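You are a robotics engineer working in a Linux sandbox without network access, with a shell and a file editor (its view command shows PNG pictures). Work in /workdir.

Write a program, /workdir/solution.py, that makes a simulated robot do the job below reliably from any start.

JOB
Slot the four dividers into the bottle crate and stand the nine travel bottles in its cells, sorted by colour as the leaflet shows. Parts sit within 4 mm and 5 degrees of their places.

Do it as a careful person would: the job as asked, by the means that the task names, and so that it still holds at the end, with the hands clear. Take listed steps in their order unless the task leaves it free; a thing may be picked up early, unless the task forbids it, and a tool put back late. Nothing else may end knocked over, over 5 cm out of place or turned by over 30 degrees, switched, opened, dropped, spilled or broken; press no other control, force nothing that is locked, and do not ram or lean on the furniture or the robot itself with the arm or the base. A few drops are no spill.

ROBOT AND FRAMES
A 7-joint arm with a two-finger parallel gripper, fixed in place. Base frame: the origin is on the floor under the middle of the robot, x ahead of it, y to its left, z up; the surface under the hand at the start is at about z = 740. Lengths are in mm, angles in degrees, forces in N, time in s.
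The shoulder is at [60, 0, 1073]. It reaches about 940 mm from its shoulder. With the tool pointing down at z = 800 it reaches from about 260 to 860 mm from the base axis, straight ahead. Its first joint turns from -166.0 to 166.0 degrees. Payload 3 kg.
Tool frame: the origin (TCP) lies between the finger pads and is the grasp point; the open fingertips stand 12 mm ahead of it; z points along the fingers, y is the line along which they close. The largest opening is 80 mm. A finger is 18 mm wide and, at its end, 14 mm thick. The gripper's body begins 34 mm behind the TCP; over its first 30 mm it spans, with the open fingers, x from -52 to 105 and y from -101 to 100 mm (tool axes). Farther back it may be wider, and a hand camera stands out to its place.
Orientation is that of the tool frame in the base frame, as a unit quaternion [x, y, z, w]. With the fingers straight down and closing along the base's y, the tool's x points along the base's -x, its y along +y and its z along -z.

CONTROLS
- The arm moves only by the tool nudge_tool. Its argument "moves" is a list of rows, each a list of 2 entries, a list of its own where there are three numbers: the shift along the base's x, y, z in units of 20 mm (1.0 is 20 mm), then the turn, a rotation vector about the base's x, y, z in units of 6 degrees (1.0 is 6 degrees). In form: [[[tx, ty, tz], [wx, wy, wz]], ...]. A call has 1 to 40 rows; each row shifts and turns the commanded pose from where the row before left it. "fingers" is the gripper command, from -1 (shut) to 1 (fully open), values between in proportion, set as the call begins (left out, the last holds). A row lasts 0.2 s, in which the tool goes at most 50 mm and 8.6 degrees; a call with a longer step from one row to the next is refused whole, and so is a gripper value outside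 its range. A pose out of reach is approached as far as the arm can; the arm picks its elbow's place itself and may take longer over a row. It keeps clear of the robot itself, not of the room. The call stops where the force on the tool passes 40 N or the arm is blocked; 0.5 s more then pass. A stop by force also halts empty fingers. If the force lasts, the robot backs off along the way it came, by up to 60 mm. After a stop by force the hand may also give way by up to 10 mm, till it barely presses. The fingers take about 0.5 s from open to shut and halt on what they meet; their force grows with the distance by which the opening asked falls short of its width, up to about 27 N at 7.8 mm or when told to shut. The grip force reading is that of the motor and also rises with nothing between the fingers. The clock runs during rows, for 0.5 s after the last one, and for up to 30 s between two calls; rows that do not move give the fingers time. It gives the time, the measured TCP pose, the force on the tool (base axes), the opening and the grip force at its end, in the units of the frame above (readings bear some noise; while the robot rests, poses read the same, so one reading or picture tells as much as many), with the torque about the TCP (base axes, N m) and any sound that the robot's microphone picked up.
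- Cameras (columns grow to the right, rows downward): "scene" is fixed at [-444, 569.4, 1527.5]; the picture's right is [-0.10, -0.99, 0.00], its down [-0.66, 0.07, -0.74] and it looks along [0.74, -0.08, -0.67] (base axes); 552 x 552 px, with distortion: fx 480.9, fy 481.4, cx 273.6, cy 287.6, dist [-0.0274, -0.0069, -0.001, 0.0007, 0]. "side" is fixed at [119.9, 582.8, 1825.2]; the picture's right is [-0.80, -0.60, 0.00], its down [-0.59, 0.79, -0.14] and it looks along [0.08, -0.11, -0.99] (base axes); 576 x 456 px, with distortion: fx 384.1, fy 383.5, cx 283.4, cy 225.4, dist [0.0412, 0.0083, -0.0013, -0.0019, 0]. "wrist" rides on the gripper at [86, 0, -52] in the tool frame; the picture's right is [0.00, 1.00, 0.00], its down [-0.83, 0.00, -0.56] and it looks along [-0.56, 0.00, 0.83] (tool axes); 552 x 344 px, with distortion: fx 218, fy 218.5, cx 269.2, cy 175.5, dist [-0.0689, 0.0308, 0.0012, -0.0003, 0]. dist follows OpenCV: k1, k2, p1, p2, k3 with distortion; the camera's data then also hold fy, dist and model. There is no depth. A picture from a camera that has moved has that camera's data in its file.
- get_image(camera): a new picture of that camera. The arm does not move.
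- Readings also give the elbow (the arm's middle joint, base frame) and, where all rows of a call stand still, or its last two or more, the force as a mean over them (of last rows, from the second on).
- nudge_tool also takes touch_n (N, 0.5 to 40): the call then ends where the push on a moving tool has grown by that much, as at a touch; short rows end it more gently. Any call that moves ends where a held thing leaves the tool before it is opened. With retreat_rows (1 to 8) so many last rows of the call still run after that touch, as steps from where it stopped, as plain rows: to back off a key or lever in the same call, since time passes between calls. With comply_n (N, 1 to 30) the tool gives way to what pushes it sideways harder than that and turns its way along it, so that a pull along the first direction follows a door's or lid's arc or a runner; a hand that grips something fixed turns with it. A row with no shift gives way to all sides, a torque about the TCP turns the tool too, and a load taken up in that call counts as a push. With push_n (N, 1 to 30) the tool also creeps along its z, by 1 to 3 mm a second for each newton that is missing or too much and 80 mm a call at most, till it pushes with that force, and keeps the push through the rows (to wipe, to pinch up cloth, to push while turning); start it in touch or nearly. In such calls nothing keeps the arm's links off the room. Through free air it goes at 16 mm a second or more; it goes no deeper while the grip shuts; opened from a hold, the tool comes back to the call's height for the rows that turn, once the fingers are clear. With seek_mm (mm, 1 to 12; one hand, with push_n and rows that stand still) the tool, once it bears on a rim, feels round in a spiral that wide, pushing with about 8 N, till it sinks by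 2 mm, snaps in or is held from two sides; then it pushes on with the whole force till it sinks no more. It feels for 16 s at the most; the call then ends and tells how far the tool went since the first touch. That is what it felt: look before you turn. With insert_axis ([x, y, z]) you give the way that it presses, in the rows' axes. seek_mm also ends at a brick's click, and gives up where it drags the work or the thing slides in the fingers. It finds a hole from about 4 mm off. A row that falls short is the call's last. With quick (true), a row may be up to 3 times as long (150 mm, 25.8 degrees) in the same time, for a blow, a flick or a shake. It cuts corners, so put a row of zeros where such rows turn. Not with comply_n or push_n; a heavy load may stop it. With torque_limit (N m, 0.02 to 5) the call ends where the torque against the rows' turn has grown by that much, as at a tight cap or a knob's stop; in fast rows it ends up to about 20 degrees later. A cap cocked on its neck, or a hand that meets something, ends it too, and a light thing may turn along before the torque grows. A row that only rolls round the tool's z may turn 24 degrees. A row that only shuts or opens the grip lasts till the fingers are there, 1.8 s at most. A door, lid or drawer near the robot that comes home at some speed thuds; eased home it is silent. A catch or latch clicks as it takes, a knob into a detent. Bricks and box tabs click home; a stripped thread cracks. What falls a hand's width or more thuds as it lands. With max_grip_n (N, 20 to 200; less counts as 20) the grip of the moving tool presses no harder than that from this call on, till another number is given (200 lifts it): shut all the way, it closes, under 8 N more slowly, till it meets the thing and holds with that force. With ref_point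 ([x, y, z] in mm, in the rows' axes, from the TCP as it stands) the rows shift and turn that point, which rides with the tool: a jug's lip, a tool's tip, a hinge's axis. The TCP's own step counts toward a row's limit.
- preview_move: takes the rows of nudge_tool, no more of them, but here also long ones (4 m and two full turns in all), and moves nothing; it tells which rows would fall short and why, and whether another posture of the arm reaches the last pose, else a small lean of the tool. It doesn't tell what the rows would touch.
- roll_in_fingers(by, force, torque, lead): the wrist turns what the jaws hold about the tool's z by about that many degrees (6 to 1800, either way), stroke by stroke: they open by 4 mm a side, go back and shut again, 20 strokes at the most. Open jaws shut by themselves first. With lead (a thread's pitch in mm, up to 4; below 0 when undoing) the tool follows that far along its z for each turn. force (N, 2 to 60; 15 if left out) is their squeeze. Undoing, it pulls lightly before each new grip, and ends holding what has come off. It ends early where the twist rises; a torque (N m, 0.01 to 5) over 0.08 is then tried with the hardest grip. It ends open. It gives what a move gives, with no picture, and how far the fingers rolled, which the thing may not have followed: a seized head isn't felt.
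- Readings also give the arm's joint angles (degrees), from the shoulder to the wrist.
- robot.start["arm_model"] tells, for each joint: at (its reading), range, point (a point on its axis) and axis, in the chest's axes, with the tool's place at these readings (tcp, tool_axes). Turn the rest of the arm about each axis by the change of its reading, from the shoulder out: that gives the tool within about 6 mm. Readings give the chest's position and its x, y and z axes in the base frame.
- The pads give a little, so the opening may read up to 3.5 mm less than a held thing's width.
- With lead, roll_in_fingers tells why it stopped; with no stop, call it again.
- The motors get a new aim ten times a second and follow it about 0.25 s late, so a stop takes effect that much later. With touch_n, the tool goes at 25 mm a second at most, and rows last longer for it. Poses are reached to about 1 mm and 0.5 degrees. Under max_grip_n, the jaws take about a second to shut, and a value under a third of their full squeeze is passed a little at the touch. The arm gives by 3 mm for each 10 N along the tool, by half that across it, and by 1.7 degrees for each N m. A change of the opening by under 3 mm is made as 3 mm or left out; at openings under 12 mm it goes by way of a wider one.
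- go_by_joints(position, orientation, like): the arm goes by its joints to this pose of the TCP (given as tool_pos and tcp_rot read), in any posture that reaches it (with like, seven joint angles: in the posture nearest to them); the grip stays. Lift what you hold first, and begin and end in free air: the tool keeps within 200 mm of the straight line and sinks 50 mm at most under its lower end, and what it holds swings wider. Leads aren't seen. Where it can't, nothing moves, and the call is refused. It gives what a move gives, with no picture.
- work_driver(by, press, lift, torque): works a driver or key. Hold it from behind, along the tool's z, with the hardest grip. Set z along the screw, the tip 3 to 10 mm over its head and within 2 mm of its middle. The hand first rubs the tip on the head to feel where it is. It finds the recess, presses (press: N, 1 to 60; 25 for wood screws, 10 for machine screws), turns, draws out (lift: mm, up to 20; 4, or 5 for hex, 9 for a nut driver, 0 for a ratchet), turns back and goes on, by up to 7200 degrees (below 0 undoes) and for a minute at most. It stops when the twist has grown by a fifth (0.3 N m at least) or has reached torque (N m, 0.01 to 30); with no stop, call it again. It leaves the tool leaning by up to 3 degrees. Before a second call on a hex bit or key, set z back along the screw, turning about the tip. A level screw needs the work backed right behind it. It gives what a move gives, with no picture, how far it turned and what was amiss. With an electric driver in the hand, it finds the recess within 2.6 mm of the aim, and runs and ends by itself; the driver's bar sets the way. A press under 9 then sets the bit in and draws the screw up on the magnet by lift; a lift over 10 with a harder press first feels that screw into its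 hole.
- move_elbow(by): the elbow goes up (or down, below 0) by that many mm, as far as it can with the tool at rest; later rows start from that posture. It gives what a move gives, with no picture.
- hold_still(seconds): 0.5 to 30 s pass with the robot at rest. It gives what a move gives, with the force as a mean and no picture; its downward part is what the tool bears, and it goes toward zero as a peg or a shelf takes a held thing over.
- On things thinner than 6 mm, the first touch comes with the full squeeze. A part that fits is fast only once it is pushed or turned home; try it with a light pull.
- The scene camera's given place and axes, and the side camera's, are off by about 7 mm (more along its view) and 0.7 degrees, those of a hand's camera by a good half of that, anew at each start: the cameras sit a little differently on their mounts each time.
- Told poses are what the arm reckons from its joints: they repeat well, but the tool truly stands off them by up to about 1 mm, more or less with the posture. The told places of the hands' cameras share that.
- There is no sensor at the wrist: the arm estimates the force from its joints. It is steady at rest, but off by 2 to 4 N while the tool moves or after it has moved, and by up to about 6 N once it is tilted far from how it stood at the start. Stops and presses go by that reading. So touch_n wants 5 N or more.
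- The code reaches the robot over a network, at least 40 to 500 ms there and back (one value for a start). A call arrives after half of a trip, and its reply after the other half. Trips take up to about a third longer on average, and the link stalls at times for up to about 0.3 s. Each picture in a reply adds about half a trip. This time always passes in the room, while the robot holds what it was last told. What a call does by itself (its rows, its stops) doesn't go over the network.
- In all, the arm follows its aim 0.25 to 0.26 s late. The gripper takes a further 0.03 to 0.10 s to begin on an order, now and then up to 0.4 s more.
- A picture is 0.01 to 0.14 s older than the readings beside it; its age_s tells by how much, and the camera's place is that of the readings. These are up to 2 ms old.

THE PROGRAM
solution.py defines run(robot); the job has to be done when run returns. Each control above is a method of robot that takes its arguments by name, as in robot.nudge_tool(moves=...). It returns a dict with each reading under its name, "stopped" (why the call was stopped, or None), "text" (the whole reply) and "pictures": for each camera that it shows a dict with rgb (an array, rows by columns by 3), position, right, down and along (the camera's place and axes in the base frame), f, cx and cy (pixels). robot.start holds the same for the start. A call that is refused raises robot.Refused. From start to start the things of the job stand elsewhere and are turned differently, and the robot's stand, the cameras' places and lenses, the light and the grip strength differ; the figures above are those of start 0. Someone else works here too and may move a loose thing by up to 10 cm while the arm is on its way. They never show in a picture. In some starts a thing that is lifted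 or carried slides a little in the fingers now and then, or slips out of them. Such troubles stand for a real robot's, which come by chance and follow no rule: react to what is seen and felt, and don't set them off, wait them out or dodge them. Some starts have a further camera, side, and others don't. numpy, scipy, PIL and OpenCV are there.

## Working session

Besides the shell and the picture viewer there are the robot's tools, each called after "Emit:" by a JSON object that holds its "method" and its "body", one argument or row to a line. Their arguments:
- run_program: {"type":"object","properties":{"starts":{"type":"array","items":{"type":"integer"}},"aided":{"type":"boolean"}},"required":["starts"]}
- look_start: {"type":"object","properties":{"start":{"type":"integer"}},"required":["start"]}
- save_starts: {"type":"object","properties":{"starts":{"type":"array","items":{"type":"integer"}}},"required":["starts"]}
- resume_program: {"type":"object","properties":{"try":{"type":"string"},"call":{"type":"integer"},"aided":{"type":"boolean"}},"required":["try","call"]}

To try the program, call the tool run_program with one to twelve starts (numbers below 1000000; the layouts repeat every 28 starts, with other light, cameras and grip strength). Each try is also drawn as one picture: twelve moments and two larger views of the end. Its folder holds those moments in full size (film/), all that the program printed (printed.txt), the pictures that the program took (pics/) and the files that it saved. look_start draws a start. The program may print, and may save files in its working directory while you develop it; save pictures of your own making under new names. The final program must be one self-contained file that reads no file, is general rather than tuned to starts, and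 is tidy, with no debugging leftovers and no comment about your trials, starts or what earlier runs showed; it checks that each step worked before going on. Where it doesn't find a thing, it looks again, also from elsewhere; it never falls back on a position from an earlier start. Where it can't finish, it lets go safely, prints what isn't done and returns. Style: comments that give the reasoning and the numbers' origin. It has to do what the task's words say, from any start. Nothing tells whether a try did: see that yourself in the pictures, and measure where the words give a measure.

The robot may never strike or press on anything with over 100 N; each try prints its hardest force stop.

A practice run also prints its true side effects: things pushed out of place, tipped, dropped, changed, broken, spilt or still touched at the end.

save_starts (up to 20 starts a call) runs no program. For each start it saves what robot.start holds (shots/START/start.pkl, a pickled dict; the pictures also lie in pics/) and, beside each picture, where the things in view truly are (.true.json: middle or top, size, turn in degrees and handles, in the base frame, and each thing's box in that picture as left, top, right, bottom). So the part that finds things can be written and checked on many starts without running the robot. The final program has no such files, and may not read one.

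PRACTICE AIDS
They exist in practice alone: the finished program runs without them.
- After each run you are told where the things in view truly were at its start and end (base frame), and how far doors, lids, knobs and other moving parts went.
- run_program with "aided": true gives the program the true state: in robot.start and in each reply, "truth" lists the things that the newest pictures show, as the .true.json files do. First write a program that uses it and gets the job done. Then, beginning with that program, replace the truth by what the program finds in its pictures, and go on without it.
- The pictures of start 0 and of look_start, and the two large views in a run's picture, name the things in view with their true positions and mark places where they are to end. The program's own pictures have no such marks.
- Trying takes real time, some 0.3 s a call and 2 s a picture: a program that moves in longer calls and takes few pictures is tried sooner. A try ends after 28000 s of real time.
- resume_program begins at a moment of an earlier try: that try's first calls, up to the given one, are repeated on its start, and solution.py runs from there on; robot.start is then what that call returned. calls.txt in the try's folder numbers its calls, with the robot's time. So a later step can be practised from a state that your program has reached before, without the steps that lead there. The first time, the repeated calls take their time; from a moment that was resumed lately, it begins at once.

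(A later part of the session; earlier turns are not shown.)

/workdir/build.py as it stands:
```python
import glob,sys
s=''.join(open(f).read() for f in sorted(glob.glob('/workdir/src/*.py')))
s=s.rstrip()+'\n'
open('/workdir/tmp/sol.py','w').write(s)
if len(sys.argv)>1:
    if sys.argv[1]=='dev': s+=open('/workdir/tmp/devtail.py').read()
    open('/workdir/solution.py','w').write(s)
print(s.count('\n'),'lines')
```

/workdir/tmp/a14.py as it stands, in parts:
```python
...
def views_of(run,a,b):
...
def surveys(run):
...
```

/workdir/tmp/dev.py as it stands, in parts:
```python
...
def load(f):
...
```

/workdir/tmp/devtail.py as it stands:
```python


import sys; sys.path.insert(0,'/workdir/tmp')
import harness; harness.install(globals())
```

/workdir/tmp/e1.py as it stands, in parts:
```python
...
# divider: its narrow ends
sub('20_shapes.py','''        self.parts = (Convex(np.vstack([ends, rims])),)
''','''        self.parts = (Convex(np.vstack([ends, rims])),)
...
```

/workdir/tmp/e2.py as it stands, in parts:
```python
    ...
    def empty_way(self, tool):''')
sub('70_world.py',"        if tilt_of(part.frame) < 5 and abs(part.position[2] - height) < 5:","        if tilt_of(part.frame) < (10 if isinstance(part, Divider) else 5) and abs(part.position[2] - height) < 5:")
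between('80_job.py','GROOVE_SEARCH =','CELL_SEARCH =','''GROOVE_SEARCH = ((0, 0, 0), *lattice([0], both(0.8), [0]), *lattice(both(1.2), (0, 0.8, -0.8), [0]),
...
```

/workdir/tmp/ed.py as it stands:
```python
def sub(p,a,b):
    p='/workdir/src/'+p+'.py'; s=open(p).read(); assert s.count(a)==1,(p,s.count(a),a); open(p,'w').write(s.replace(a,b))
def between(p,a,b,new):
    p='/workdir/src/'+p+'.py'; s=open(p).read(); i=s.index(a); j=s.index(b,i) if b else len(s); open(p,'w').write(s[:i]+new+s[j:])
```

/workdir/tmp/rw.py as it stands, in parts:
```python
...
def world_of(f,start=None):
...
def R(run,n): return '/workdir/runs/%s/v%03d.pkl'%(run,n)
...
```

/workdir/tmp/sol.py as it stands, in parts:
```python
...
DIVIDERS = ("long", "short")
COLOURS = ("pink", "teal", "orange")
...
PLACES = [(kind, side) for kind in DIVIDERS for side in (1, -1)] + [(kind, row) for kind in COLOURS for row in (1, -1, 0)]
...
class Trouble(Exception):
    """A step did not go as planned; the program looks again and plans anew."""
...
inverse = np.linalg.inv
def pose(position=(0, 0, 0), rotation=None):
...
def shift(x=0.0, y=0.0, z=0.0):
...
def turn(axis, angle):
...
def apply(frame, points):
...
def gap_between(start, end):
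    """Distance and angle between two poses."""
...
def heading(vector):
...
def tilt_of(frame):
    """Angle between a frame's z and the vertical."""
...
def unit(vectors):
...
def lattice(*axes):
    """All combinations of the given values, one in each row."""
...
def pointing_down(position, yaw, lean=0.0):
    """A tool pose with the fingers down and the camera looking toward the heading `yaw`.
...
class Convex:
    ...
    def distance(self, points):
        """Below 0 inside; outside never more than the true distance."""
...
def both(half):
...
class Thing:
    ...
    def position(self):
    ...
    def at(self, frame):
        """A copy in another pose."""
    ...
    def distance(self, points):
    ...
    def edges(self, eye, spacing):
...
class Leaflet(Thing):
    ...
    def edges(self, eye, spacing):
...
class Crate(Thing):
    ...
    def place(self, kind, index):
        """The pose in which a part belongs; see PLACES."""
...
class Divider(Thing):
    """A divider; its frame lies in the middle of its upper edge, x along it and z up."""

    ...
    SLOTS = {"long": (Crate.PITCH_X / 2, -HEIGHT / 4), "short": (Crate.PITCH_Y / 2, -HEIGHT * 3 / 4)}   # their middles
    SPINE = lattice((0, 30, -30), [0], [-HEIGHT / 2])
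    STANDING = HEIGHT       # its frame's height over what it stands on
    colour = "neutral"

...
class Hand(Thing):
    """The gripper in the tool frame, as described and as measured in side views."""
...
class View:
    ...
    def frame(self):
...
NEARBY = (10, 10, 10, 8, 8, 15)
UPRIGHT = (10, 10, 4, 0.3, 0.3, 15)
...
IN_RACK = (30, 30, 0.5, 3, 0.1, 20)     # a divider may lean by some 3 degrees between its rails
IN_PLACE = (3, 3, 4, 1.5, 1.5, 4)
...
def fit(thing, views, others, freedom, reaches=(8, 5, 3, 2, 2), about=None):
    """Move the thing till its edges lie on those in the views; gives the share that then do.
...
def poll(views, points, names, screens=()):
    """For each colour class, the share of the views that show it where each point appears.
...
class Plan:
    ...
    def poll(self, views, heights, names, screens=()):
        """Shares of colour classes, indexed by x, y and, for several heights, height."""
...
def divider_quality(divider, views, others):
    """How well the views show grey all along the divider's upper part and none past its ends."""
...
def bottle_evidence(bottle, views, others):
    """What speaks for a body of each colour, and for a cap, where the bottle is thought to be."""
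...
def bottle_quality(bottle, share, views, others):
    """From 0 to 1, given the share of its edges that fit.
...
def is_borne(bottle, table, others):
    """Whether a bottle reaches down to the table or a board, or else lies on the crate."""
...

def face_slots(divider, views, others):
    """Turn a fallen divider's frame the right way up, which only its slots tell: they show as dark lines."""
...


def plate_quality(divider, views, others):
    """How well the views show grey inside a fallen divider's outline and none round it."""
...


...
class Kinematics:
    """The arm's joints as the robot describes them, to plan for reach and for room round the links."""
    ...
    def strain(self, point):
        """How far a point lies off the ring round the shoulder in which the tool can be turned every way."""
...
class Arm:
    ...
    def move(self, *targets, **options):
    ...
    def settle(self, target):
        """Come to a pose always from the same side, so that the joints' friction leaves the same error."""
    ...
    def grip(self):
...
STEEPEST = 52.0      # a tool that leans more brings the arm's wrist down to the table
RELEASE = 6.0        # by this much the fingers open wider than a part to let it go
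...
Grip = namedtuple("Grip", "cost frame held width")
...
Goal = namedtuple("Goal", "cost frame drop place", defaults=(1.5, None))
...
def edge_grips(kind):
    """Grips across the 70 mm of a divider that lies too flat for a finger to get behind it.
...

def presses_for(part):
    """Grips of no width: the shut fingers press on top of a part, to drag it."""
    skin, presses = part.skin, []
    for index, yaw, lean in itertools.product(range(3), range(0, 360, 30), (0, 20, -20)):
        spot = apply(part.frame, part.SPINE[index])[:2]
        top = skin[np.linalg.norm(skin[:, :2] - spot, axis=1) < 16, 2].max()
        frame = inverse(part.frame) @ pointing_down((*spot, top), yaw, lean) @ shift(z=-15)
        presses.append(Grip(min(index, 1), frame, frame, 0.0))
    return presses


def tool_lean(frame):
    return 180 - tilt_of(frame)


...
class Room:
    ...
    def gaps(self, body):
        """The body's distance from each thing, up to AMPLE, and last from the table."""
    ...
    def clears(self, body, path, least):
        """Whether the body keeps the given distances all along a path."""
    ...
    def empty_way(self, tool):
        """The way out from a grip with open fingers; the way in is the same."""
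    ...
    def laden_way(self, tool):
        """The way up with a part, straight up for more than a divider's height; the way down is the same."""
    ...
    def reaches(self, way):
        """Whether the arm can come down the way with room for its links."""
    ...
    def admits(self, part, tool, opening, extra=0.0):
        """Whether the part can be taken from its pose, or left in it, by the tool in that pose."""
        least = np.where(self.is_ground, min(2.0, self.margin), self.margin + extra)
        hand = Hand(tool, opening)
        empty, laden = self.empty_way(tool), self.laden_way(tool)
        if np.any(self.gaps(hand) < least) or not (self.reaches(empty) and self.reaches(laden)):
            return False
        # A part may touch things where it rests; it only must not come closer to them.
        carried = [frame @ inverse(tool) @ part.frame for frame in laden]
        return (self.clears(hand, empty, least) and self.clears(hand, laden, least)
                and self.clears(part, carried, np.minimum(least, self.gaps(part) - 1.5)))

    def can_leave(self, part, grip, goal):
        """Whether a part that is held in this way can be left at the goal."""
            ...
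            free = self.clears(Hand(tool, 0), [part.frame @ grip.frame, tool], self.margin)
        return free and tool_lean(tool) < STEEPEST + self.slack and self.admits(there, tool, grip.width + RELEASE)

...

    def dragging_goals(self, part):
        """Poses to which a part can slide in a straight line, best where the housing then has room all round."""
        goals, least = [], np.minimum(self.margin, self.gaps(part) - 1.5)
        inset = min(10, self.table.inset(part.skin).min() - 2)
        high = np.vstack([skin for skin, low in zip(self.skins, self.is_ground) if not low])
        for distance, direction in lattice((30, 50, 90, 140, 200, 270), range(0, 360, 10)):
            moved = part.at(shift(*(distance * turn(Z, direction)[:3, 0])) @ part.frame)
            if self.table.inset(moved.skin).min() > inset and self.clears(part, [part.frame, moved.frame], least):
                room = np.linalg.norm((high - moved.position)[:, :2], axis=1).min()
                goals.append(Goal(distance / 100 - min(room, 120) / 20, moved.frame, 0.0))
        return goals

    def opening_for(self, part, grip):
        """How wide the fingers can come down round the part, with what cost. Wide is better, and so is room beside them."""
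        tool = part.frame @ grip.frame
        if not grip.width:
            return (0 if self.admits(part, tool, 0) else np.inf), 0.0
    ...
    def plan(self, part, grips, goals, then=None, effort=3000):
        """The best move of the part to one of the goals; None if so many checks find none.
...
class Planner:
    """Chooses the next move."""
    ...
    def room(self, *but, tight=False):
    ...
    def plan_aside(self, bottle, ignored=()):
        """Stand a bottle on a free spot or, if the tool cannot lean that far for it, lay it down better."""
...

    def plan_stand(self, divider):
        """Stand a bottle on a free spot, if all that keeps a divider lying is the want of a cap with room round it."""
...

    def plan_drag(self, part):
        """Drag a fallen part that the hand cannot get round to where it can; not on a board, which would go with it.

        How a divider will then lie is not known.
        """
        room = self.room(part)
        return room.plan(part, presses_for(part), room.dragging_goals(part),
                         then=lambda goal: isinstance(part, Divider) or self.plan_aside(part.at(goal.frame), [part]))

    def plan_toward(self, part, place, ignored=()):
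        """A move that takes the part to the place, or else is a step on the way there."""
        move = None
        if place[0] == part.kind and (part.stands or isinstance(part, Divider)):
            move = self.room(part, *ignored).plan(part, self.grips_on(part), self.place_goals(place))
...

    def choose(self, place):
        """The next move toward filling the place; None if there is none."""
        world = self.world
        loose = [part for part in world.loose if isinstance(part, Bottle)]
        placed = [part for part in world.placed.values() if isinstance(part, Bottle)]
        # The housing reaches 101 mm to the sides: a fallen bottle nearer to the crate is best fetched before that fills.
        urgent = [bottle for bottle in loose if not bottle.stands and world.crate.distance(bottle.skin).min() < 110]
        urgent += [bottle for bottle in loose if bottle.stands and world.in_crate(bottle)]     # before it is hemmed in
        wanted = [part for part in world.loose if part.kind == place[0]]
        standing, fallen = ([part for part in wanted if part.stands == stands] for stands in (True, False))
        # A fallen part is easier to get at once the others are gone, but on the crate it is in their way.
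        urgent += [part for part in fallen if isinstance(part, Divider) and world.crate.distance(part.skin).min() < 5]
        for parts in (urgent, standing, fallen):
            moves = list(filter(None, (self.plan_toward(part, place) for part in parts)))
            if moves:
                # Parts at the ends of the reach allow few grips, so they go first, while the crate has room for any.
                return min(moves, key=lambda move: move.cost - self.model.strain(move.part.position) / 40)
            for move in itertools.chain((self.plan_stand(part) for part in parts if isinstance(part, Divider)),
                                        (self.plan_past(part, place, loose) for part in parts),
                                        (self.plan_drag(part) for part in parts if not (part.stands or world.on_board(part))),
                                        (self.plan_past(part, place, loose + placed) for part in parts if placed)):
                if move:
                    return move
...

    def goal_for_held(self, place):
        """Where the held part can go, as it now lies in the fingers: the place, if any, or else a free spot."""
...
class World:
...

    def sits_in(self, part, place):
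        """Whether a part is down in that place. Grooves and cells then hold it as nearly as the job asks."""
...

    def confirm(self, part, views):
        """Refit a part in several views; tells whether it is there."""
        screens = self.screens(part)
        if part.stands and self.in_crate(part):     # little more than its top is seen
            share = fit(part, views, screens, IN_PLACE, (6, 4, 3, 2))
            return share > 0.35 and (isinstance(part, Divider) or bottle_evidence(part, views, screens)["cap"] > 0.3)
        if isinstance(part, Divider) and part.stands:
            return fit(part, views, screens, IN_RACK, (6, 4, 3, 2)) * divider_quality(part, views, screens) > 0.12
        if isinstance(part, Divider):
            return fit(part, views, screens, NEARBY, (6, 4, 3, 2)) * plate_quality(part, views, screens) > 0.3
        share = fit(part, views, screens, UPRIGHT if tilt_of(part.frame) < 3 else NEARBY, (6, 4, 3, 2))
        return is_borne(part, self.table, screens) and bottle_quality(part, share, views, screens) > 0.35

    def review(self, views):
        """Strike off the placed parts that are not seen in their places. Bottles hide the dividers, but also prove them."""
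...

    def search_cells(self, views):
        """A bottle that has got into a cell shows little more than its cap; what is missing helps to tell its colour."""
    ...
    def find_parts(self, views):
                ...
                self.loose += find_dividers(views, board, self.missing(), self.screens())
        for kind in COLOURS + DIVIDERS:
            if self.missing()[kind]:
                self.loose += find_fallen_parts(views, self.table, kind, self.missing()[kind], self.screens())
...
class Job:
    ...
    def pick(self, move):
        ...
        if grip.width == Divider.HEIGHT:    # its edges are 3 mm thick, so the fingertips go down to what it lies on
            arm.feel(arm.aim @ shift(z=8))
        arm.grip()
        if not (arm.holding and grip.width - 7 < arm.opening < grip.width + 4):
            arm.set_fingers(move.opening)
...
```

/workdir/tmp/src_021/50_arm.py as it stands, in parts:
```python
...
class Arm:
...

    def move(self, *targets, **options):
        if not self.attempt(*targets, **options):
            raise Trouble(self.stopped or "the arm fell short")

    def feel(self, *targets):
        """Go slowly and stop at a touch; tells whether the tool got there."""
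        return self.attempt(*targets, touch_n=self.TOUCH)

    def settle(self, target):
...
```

View /workdir/tmp/a.png

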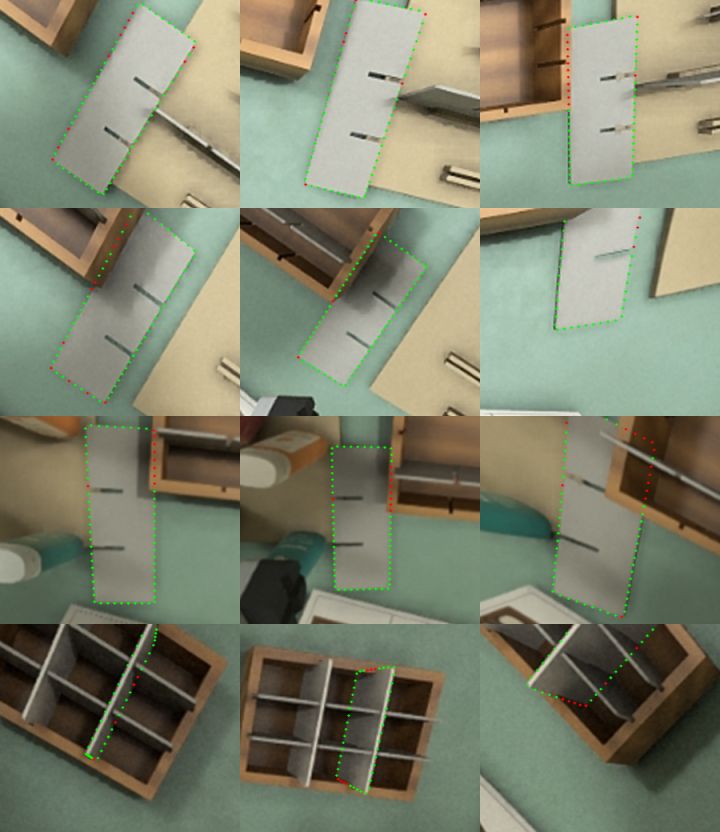

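```bash
cd /workdir; python3 build.py; cd tmp; cat > a21.py <<'E'
from rw import *
for run,n in(('021_start290',63),('021_start293',66)):
    w,d=world_of(R(run,n)); st=pickle.load(open('/workdir/shots/%d/start.pkl'%(int(run.split('start')[1])%28),'rb')); K=Kinematics(st); P=Planner(K,w)
    p=[p for p in w.loose if isinstance(p,Divider) and not p.stands][0]; room=P.room(p)
    print(run,'onboard',w.on_board(p),[(type(t).__name__[:3],round(g,1)) for t,g in zip(room.things,room.gaps(p)) if g<25],room.gaps(p)[-1])
    G=room.dragging_goals(p); print('goals',len(G),[(np.round(g.frame[:2,3]-p.position[:2]),round(g.cost,1)) for g in sorted(G,key=lambda g:g.cost)[:5]])
    pr=presses_for(p); ok=[g for g in pr if room.admits(p,p.frame@g.frame,0)]; print('presses',len(pr),len(ok))
    print('pairs',sum(room.can_leave(p,g,x) for g in ok for x in G))
E
python3 a21.py
```

```text
2276 lines
021_start290 onboard False [('Cra', np.float64(-4.3)), ('Boa', np.float64(24.6)), ('Div', np.float64(4.7))] 0.792758071077742
goals 86 [(array([17., 47.]), np.float64(-4.5)), (array([25., 43.]), np.float64(-4.2)), (array([ 0., 30.]), np.float64(-4.2)), (array([ 5., 30.]), np.float64(-4.0)), (array([32., 38.]), np.float64(-3.9))]
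presses 108 0
pairs 0
021_start293 onboard True [('Cra', np.float64(1.9)), ('Lea', np.float64(8.4)), ('Boa', np.float64(-0.3)), ('Bot', np.float64(3.7)), ('Bot', np.float64(7.5)), ('Div', np.float64(10.5))] 0.8597053221398028
goals 2 [(array([-19., -23.]), np.float64(-2.2)), (array([-32., -38.]), np.float64(-1.2))]
presses 108 2
pairs 0
```

```bash
cd /workdir; python3 - <<'E'
import sys; sys.path.insert(0,'tmp')
from ed import *
between('60_plan','def presses_for(part):','def tool_lean','''def presses_for(part):
    """Grips of no width: the shut fingers press on top of a part, to drag it; best near its middle."""
    skin, spine, presses = part.skin, apply(part.frame, part.SPINE), []
    for spot in spine:
        top = skin[np.linalg.norm((skin - spot)[:, :2], axis=1) < 16, 2].max()
        for yaw, lean in lattice(heading(spine[1] - spine[0]) + np.arange(0, 360, 30), (0, 20, -20)):
            frame = inverse(part.frame) @ pointing_down((*spot[:2], top), yaw, lean) @ shift(z=-15)
            presses.append(Grip(np.linalg.norm(spot - spine[0]) / 30, frame, frame, 0.0))
    return presses


''')
sub('20_shapes','''    SPINE = lattice((0, 30, -30), [0], [-HEIGHT / 2])
''','''    SPINE = lattice((0, 25, -25, 50, -50), [0], np.array((0, 22, -22)) - HEIGHT / 2)[np.r_[0, 3, 1, 2, 4:15]]
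''')
between('60_plan','    def plan_drag(self, part):','    def plan_toward','''    def plan_drag(self, part):
        """Drag a fallen part that the hand cannot get round to where it can. How a divider will then lie is not known.

        The fingers press only over the bare table: a board or the crate would go with them.
        """
        room = self.room(part)
        presses = [press for press in presses_for(part) if self.world.is_bare((part.frame @ press.frame)[:3, 3])]
        if not presses or abs(tilt_of(part.frame) - 90) > 50:
            return None
        return room.plan(part, presses, room.dragging_goals(part),
                         then=lambda goal: isinstance(part, Divider) or self.plan_aside(part.at(goal.frame), [part]))

''')
sub('60_plan','''(self.plan_drag(part) for part in parts if not (part.stands or world.on_board(part))),''','''(self.plan_drag(part) for part in parts),''')
sub('70_world','''    def sits_in(self''','''    def is_bare(self, point):
        """Whether the table under a point has neither a board nor the crate on it."""
        return all(thing.distance(np.r_[point[:2], thing.position[2] + 1]) > 0 for thing in [self.crate, *self.boards])

    def sits_in(self''')
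E
python3 build.py; cd tmp; python3 a21.py; cat > a22.py <<'E'
from rw import *
for arg in sys.argv[1:]:
    run,n=arg.split(':'); n=int(n)
    w,d=world_of(R(run,n)); st=pickle.load(open('/workdir/shots/%d/start.pkl'%(int(run.split('start')[1])%28),'rb')); K=Kinematics(st); P=Planner(K,w); out=[]
    for k in range(8):
        pl=w.undone()[0]; t=time.time()
        if pl[0] not in DIVIDERS: break
        m=P.choose(pl)
        if not m: out.append('NONE %.0fs'%(time.time()-t)); break
        out.append('%s w%d->%s %s %.0fs'%(m.part.kind,m.grip.width,m.goal.place or 't%d'%tilt_of(m.goal.frame),np.round(m.goal.frame[:2,3]-m.part.position[:2]),time.time()-t))
        w.remove(m.part); P.parked.discard(m.part); m.part.frame=m.goal.frame if not m.goal.place else w.crate.place(*m.goal.place); w.loose.append(m.part); w.settle(m.part)
        if not m.goal.place and m.part.stands: P.parked.add(m.part)
    print(arg,' | '.join(out))
E
python3 a22.py 021_start290:63 021_start293:66 021_start290:37
```

```text
2283 lines
021_start290 onboard False [('Cra', np.float64(-4.3)), ('Boa', np.float64(24.6)), ('Div', np.float64(4.7))] 0.792758071077742
goals 86 [(array([17., 47.]), np.float64(-4.5)), (array([25., 43.]), np.float64(-4.2)), (array([ 0., 30.]), np.float64(-4.2)), (array([ 5., 30.]), np.float64(-4.0)), (array([32., 38.]), np.float64(-3.9))]
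presses 540 0
pairs 0
021_start293 onboard True [('Cra', np.float64(1.9)), ('Lea', np.float64(8.4)), ('Boa', np.float64(-0.3)), ('Bot', np.float64(3.7)), ('Bot', np.float64(7.5)), ('Div', np.float64(10.5))] 0.8597053221398028
goals 2 [(array([-19., -23.]), np.float64(-2.2)), (array([-32., -38.]), np.float64(-1.2))]
presses 540 13
pairs 1
021_start290:63 NONE 36s
021_start293:66 long w0->t83 [-19. -23.] 13s | long w0->t83 [19. 23.] 15s | long w0->t83 [-19. -23.] 14s | long w0->t83 [19. 23.] 15s | long w0->t83 [-19. -23.] 13s | long w0->t83 [19. 23.] 14s | long w0->t83 [-19. -23.] 13s | long w0->t83 [19. 23.] 14s
021_start290:37 long w3->('long', 1) [ 188. -241.] 0s | long w70->t89 [ 390. -504.] 3s | long w3->('long', -1) [-311.  290.] 0s | short w3->('short', 1) [ 266. -252.] 0s | short w3->('short', -1) [ 237. -137.] 0s
```

```bash
cd /workdir; python3 - <<'E'
import sys; sys.path.insert(0,'tmp')
from ed import *
sub('60_plan','''        """Whether the part can be taken from its pose, or left in it, by the tool in that pose."""
        least = np.where(self.is_ground, min(2.0, self.margin), self.margin + extra)
        hand = Hand(tool, opening)
        empty, laden = self.empty_way(tool), self.laden_way(tool)
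        if np.any(self.gaps(hand) < least) or not (self.reaches(empty) and self.reaches(laden)):
            return False
        # A part may touch things where it rests; it only must not come closer to them.
        carried = [frame @ inverse(tool) @ part.frame for frame in laden]
        return (self.clears(hand, empty, least) and self.clears(hand, laden, least)
                and self.clears(part, carried, np.minimum(least, self.gaps(part) - 1.5)))
''','''        """Whether the part can be taken from its pose, or left in it, by the tool in that pose; or be pressed on, with no opening."""
        least = np.where(self.is_ground, min(2.0, self.margin), self.margin + extra)
        hand = Hand(tool, opening)
        ways = [self.empty_way(tool), self.laden_way(tool)]
        if np.any(self.gaps(hand) < least) or not all(map(self.reaches, ways)):
            return False
        carried = [frame @ inverse(tool) @ part.frame for frame in ways[1]]
        return all(self.clears(hand, way, least) for way in ways) and (not opening or self.frees(part, carried, least))

    def frees(self, part, path, least):
        """A part may touch things where it rests; it only must not come closer to them along the path."""
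        return self.clears(part, path, np.minimum(least, self.gaps(part) - 1.5))
''')
sub('60_plan','''self.admits(there, tool, grip.width + RELEASE)''','''self.admits(there, tool, grip.width and grip.width + RELEASE)''')
between('60_plan','    def dragging_goals(self, part):','    def opening_for','''    def dragging_goals(self, part):
        """Poses with more room round them to which a part can slide in a straight line."""
        high = np.vstack([skin for skin, low in zip(self.skins, self.is_ground) if not low])

        def room_round(thing):
            return np.linalg.norm((high - thing.skin.mean(0))[:, :2], axis=1).min()

        goals, inset = [], min(10, self.table.inset(part.skin).min() - 2)
        for distance, direction in lattice((30, 50, 90, 140, 200, 270), range(0, 360, 10)):
            moved = part.at(shift(*(distance * turn(Z, direction)[:3, 0])) @ part.frame)
            if (self.table.inset(moved.skin).min() > inset and room_round(moved) > min(room_round(part), 120)
                    and self.frees(part, [part.frame, moved.frame], self.margin)):
                goals.append(Goal(distance / 100 - min(room_round(moved), 120) / 20, moved.frame, 0.0))
        return goals

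''')
between('60_plan','    def plan_stand(self, divider):','    def plan_toward','''    def can_span(self, divider, *ignored):
        """Whether the hand can get at a fallen divider's edges."""
        room = self.room(divider, *ignored)
        tools = (divider.frame @ grip.frame for grip in edge_grips(divider.kind) if grip.cost < 3)
        return any(tool_lean(tool) < STEEPEST and room.admits(divider, tool, Hand.WIDEST) for tool in tools)

    def plan_room(self, divider, within):
        """Stand the bottle that is nearest to a fallen divider on a free spot: it is then out of the way, and its cap is free."""
        gaps = {part: divider.distance(part.skin).min() for part in self.world.loose if isinstance(part, Bottle)}
        bottles = sorted((bottle for bottle in gaps if gaps[bottle] < within and bottle not in self.parked), key=gaps.get)
        return next(filter(None, map(self.plan_aside, bottles)), None)

    def plan_drag(self, part, then=None):
        """Drag a fallen part to where it has more room; `then` tells for a copy of it there whether that will do.

        The fingers press only over the bare table: a board or the crate would go with them.
        """
        room = self.room(part)
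        presses = [press for press in presses_for(part) if self.world.is_bare((part.frame @ press.frame)[:3, 3])]
        if not presses or abs(tilt_of(part.frame) - 90) > 50:
            return None
        return room.plan(part, presses, room.dragging_goals(part), then and (lambda goal: then(part.at(goal.frame))))

    def detours(self, part, place):
        """Plans, some of them None, that bring a part within the hand's reach; the least disturbing come first."""
        loose, placed = ([bottle for bottle in group if isinstance(bottle, Bottle)]
                         for group in (self.world.loose, self.world.placed.values()))
        if isinstance(part, Bottle):
            yield self.plan_past(part, place, loose)
            yield self.plan_drag(part, lambda moved: self.plan_aside(moved, [part]))
            yield placed and self.plan_past(part, place, loose + placed)
        else:
            yield self.can_span(part) and self.plan_room(part, np.inf)
            yield self.plan_past(part, place, loose)
            yield self.plan_drag(part, lambda moved: self.can_span(moved, part))
            yield self.plan_room(part, 110)
            yield self.plan_drag(part)

''')
between('60_plan','    def choose(self, place):','    def goal_for_held','''    def choose(self, place):
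        """The next move toward filling the place; None if there is none."""
        world = self.world
        bottles = [part for part in world.loose if isinstance(part, Bottle)]
        wanted = [part for part in world.loose if part.kind == place[0]]
        standing, fallen = ([part for part in wanted if part.stands == stands] for stands in (True, False))
        # The housing reaches 101 mm to the sides: a fallen bottle nearer to the crate is best fetched before that fills.
        urgent = [bottle for bottle in bottles if not bottle.stands and world.crate.distance(bottle.skin).min() < 110]
        urgent += [bottle for bottle in bottles if bottle.stands and world.in_crate(bottle)]     # before it is hemmed in
        # Else a fallen part is easier to get at once the others are gone, but on the crate it is in their way.
        urgent += [part for part in fallen if isinstance(part, Divider) and world.crate.distance(part.skin).min() < 5]
        for parts in (urgent, standing, fallen):
            moves = list(filter(None, (self.plan_toward(part, place) for part in parts)))
            if moves:
                # Parts at the ends of the reach allow few grips, so they go first, while the crate has room for any.
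                return min(moves, key=lambda move: move.cost - self.model.strain(move.part.position) / 40)
            for moves in itertools.zip_longest(*(self.detours(part, place) for part in parts)):
                if any(moves):
                    return next(filter(None, moves))
        return None

''')
E
python3 build.py; cd tmp; python3 a22.py 021_start290:63 021_start293:66 021_start307:135 021_start307:53
```

```text
2301 lines
021_start290:63 long w0->t91 [17. 47.] 12s | long w70->t89 [ 341. -522.] 3s | long w3->('long', -1) [-311.  290.] 0s | short w3->('short', 1) [ 266. -252.] 0s | short w3->('short', -1) [ 237. -137.] 0s
021_start293:66 orange w30->t0 [ 150. -280.] 11s | teal w30->t0 [ 165. -271.] 11s | long w70->t89 [ 109. -407.] 4s | long w3->('long', -1) [-318.  438.] 0s | short w3->('short', 1) [ 258. -191.] 0s | short w3->('short', -1) [ 206. -221.] 0s
021_start307:135 short w3->('short', 1) [  54. -364.] 0s | short w0->t91 [90.  0.] 7s | short w70->t89 [ -59. -701.] 3s | short w3->('short', -1) [ 19. 531.] 0s
021_start307:53 long w3->('long', 1) [-100. -393.] 4s | NONE 7s
```

```bash
cd /workdir; python3 - <<'E'
import sys; sys.path.insert(0,'tmp')
from ed import *
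between('60_plan','    def dragging_goals(self, part):','    def opening_for','''    def room_round(self, part):
        """How far from a part's middle the nearest high thing is, seen from above; the housing needs no more than 120 mm."""
        middle = part.skin.mean(0)
        return min(120, *(np.linalg.norm((skin - middle)[:, :2], axis=1).min()
                          for skin, low in zip(self.skins, self.is_ground) if not low))

    def dragging_goals(self, part):
        """Poses to which a part can slide in a straight line, best with room round them."""
        goals, inset = [], min(10, self.table.inset(part.skin).min() - 2)
        for distance, direction in lattice((30, 50, 90, 140, 200, 270), range(0, 360, 10)):
            moved = part.at(shift(*(distance * turn(Z, direction)[:3, 0])) @ part.frame)
            if self.table.inset(moved.skin).min() > inset and self.frees(part, [part.frame, moved.frame], self.margin):
                goals.append(Goal(distance / 100 - self.room_round(moved) / 20, moved.frame, 0.0))
        return goals

''')
between('60_plan','    def plan_drag(self, part, then=None):','    def detours','''    def plan_drag(self, part, will_do):
        """Drag a fallen part to a pose of which `will_do`, given a copy of it there, approves.

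        The fingers press only over the bare table: a board or the crate would go with them.
        """
        room = self.room(part)
        presses = [press for press in presses_for(part) if self.world.is_bare((part.frame @ press.frame)[:3, 3])]
        if not presses or abs(tilt_of(part.frame) - 90) > 50:
            return None
        return room.plan(part, presses, room.dragging_goals(part), then=lambda goal: will_do(part.at(goal.frame)))

''')
sub('60_plan','''            yield self.plan_drag(part)
''','''            room_round = self.room(part).room_round
            yield self.plan_drag(part, lambda moved: room_round(moved) > room_round(part) + 5)
''')
E
python3 build.py; cd tmp; python3 show.py 021_start307:53:long  021_start304:43:long 022_start317:53:long | cut -c1-330;  python3 -c "
import cv2; im=cv2.imread('a.png'); print(im.shape); cv2.imwrite('a.png',cv2.resize(im,None,fx=0.8,fy=0.8,interpolation=cv2.INTER_AREA))"
```

```text
2302 lines
021_start307:53:long [535.33 415.19 779.91] x [ 0.09 -0.99 -0.07] z [-0.01  0.07 -1.  ] {'name': 'long divider', 'centre': [534.0, 416.0, 781.0], 'size': [188.0, 3.0, 70.0], 'yaw': -85.0, 'tilt': 4, 'foot_top_z': [740.0, 822.0]}
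021_start304:43:long [534.59 417.03 773.02] x [-0.26 -0.97 -0.04] z [-0.64  0.14  0.76] {'name': 'long divider', 'centre': [531.0, 420.0, 771.0], 'size': [188.0, 3.0, 70.0], 'yaw': -105.0, 'tilt': 50, 'foot_top_z': [748.0, 794.0]}
022_start317:53:long [257.34 453.89 811.75] x [ 0.68 -0.67  0.3 ] z [-0.21  0.21  0.95] {'name': 'long divider', 'centre': [258.0, 455.0, 810.0], 'size': [188.0, 3.0, 70.0], 'yaw': -45.0, 'tilt': 18, 'foot_top_z': [748.0, 872.0]}
(780, 900, 3)
```

View /workdir/tmp/a.png

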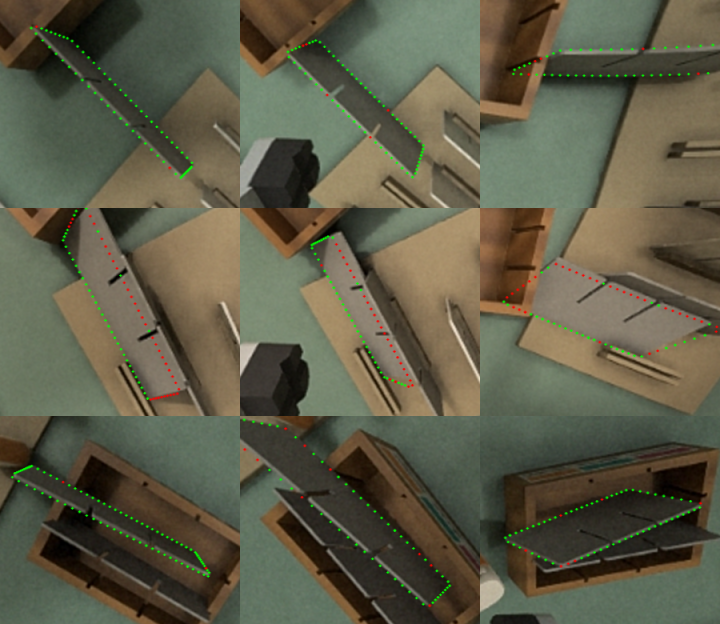

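```bash
cd /workdir; python3 - <<'E'
import sys; sys.path.insert(0,'tmp')
from ed import *
between('40_find','def face_slots(','def plate_quality','''def slot_contrast(divider, views, others):
    """How much a divider's slots differ in brightness from the plate beside them, in the views that face it."""
    x, z = Divider.SLOTS[divider.kind]
    points = apply(divider.frame, lattice(np.add.outer(both(x), (0, -7, 7)).ravel(), [0], z + np.arange(-12, 13, 4)))
    contrasts = [0.0]
    for view in views:
        if abs(unit(view.eye - divider.position) @ divider.frame[:3, 1]) > 0.3:
            slot, *beside = poll([view], points, ["light"], others)["light"].reshape(2, 3, -1).swapaxes(0, 1)
            contrasts += list(np.abs(slot - beside).min(0)[np.min([slot, *beside], axis=0) > 0])
    return np.mean(contrasts)


def face_slots(divider, views, others):
    """Turn a fallen divider's frame the right way up, which only its slots tell. It rarely lands upside down."""
    twins = [divider, divider.at(divider.frame @ shift(z=-Divider.HEIGHT) @ turn(Y, 180))]
    divider.frame = max(twins, key=lambda twin: slot_contrast(twin, views, others) * (3 + twin.frame[2, 2])).frame


''')
E
python3 build.py; cd tmp; cat > a23.py <<'E'
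from a14 import *
import os
for run in sorted(os.listdir('/workdir/runs')):
    if run[:3] not in ('016','017','019','020','021','022'): continue
    seen=[]
    for k,(a,b) in enumerate(surveys(run)):
        try: w,d=world_of(R(run,b))
        except FileNotFoundError: continue
        for p in w.loose:
            if isinstance(p,Divider) and not p.stands and all(np.linalg.norm(p.position-s)>15 for s in seen):
                seen.append(p.position); w,V=views_of(run,a,b); p=min(w.loose,key=lambda q:np.linalg.norm(q.position-p.position))
                T=[t for v in V for t in v.d['truth'] if p.kind in t['name']]; c=apply(p.frame,(0,0,-35))
                if not T: continue
                T=min(T,key=lambda t:np.linalg.norm(c-t['centre']))
                if np.linalg.norm(c-T['centre'])>10: continue
                q=p.at(p.frame@shift(z=-70)@turn(Y,180))
                print(run,b,p.kind,'tilt %d/%d'%(tilt_of(p.frame),T['tilt']),'%.4f %.4f'%tuple(slot_contrast(x,V,w.screens(p)) for x in(p,q)))
E
python3 a23.py
```

```text
2311 lines
019_start35 23 long tilt 89/91 0.1307 0.0009
020_start290 37 long tilt 88/90 0.1088 0.0006
020_start290 105 short tilt 8/9 0.0160 0.0058
020_start291 37 long tilt 52/52 0.0346 0.0025
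020_start291 54 long tilt 51/52 0.0387 0.0027
020_start291 71 long tilt 51/52 0.0407 0.0030
020_start291 180 long tilt 95/93 0.0381 0.0009
020_start291 211 long tilt 89/90 0.0652 0.0011
020_start293 31 long tilt 91/90 0.0200 0.0008
020_start303 43 long tilt 90/92 0.0648 0.0008
020_start303 111 short tilt 108/108 0.0948 0.0004
021_start290 37 long tilt 82/81 0.0505 0.0011
021_start290 63 long tilt 91/90 0.0239 0.0018
021_start293 37 long tilt 93/93 0.0442 0.0007
021_start293 66 long tilt 83/81 0.0407 0.0032
021_start304 43 long tilt 40/50 0.0332 0.0016
021_start304 118 short tilt 89/90 0.1119 0.0007
021_start304 150 short tilt 90/90 0.0584 0.0017
021_start307 53 long tilt 176/4 0.0017 0.0277
021_start307 70 long tilt 91/90 0.0530 0.0008
021_start307 101 long tilt 90/90 0.0317 0.0035
021_start307 135 short tilt 91/90 0.0447 0.0007
021_start307 209 short tilt 90/90 0.0436 0.0007
021_start307 243 short tilt 91/90 0.0400 0.0006
021_start307 265 short tilt 179/0 0.0000 0.0000
021_start307 282 short tilt 179/0 0.0000 0.0000
021_start307 299 short tilt 179/0 0.0000 0.0000
021_start307 382 short tilt 179/1 0.0000 0.0000
021_start307 399 short tilt 179/0 0.0000 0.0000
021_start307 499 short tilt 178/2 0.0000 0.0000
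022_start317 53 long tilt 17/18 0.0270 0.0037
```

```bash
cd /workdir; python3 - <<'E'
import sys; sys.path.insert(0,'tmp')
from ed import *
sub('40_find','slot_contrast(twin, views, others) * (3 + twin.frame[2, 2])','slot_contrast(twin, views, others) + 0.004 * twin.frame[2, 2]')
E
python3 build.py; cd tmp; cat > a24.py <<'E'
from a14 import *
import os
res={True:[],False:[]}
for run in sorted(os.listdir('/workdir/runs')):
    if run[:3] not in ('020','021','022'): continue
    for k,(a,b) in enumerate(surveys(run)):
        if run=='021_start307' and b>290: continue
        try: w,V=views_of(run,a,b)
        except FileNotFoundError: continue
        if any(isinstance(p,Bottle) for p in w.placed.values()): continue
        w.loose=[p for p in w.loose if isinstance(p,Bottle) or p.stands]
        T=[t for v in V for t in v.d['truth'] if 'divider' in t['name']]
        for pl in PLACES[:4]:
            keep=w.placed.pop(pl,None); dv=Divider(w.crate.place(*pl),pl[0]); c=apply(dv.frame,(0,0,-35))
            there=any(np.linalg.norm(c-t['centre'])<5 for t in T)
            s=fit(dv,V,w.screens(),IN_PLACE,(6,4,3,2)); q=divider_quality(dv,V,w.screens())
            res[there].append((round(float(q),2),round(float(s),2),w.sits_in(dv,pl),run[4:],b,pl))
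            if keep: w.placed[pl]=keep
print(*sorted(res[True])[:8],sep='\n'); print(); print(*sorted(res[False])[-8:],sep='\n'); print(len(res[True]),len(res[False]))
E
python3 a24.py
```

```text
2311 lines
(0.39, 0.89, np.True_, 'start293', 118, ('long', 1))
(0.39, 0.91, np.True_, 'start293', 105, ('long', 1))
(0.39, 0.92, np.True_, 'start293', 56, ('long', 1))
(0.39, 0.92, np.True_, 'start307', 243, ('long', 1))
(0.4, 0.86, np.True_, 'start293', 81, ('long', 1))
(0.4, 0.92, np.True_, 'start293', 69, ('long', 1))
(0.41, 0.88, np.True_, 'start293', 93, ('long', 1))
(0.41, 0.95, np.True_, 'start290', 93, ('long', 1))

(0.01, 0.5, np.True_, 'start307', 101, ('long', -1))
(0.02, 0.35, np.True_, 'start307', 135, ('short', -1))
(0.02, 0.39, np.True_, 'start307', 158, ('short', -1))
(0.02, 0.39, np.True_, 'start307', 209, ('short', -1))
(0.02, 0.43, np.True_, 'start307', 192, ('short', -1))
(0.02, 0.43, np.True_, 'start317', 53, ('short', 1))
(0.04, 0.45, np.True_, 'start307', 226, ('short', -1))
(0.33, 0.23, np.True_, 'start304', 118, ('short', -1))
64 200
```

```bash
cd /workdir; python3 - <<'E'
import sys; sys.path.insert(0,'tmp')
from ed import *
between('70_world','    def confirm(self, part, views):','    def review','''    def confirm(self, part, views):
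        """Refit a part in several views; tells whether it is there."""
        screens, inside = self.screens(part), part.stands and self.in_crate(part)
        if isinstance(part, Divider):
            freedom = IN_PLACE if inside else IN_RACK if part.stands else NEARBY
            quality, least = (divider_quality, 0.12) if part.stands else (plate_quality, 0.25)
            return fit(part, views, screens, freedom, (6, 4, 3, 2)) * quality(part, views, screens) > least
        freedom = IN_PLACE if inside else UPRIGHT if tilt_of(part.frame) < 3 else NEARBY
        share = fit(part, views, screens, freedom, (6, 4, 3, 2))
        if inside:      # little more than its cap is seen
            return share > 0.35 and bottle_evidence(part, views, screens)["cap"] > 0.3
        return is_borne(part, self.table, screens) and bottle_quality(part, share, views, screens) > 0.35

''')
sub('70_world','''    def search_cells(self, views):''','''    def search_grooves(self, views):
        """A divider that slips over its place may fall right into it."""
        for place in self.undone():
            if place[0] in DIVIDERS and self.missing()[place[0]]:
                divider = Divider(self.crate.place(*place), place[0])
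                if self.confirm(divider, views) and self.sits_in(divider, place):
                    self.placed[place] = divider.at(self.crate.place(*place))

    def search_cells(self, views):''')
sub('70_world','''        for kind in COLOURS + DIVIDERS:
            if self.missing()[kind]:''','''        self.search_grooves(views)
        for kind in COLOURS + DIVIDERS:
            if self.missing()[kind]:''')
# push while closing on a divider's edges
sub('80_job','''            arm.feel(arm.aim @ shift(z=8))
''','''            arm.feel(arm.aim @ shift(z=8))
            arm.attempt(*[arm.aim] * 6, push_n=arm.TOUCH)
''')
sub('50_arm','''    def move(self, *targets, **options):
        if not self.attempt(*targets, **options):
            raise Trouble(self.stopped or "the arm fell short")
''','''    def move(self, *targets, **options):
        """A long turn of the wrist swings the elbow and may leave the tool a few mm short; it is then sent again."""
        arrived = self.attempt(*targets, **options)
        if not (arrived or self.stopped) and gap_between(self.tool, targets[-1])[0] < 10:
            arrived = self.attempt(targets[-1], pace=0.3)
        if not arrived:
            raise Trouble(self.stopped or "the arm fell short")
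''')
E
grep -n "def attempt" -A14 src/50_arm.py | head -30
```

```text
104:    def attempt(self, *targets, pace=1.0, **options):
105-        """Go in straight lines through the targets; tells whether the tool got there."""
106-        rows, last = [], self.aim
107-        for target in targets:
108-            step = step_between(last, target)
109-            count = int(max(np.linalg.norm(step[:3]) / self.ROW_SHIFT, np.linalg.norm(step[3:]) / self.ROW_TURN) / pace) + 1
110-            rows += [[(step[:3] / count / 20).tolist(), (step[3:] / count / 6).tolist()]] * count
111-            last = target
112-        for first in range(0, len(rows), self.ROWS):
113-            reply = self.robot.nudge_tool(moves=rows[first:first + self.ROWS], **options)
114-            if reply["stopped"]:
115-                break
116-        return self.finish(reply, last)
117-
118-    def move(self, *targets, **options):
```

```bash
cd /workdir; mv tmp/INJECT.off tmp/INJECT; python3 build.py dev
```

```text
2329 lines
```

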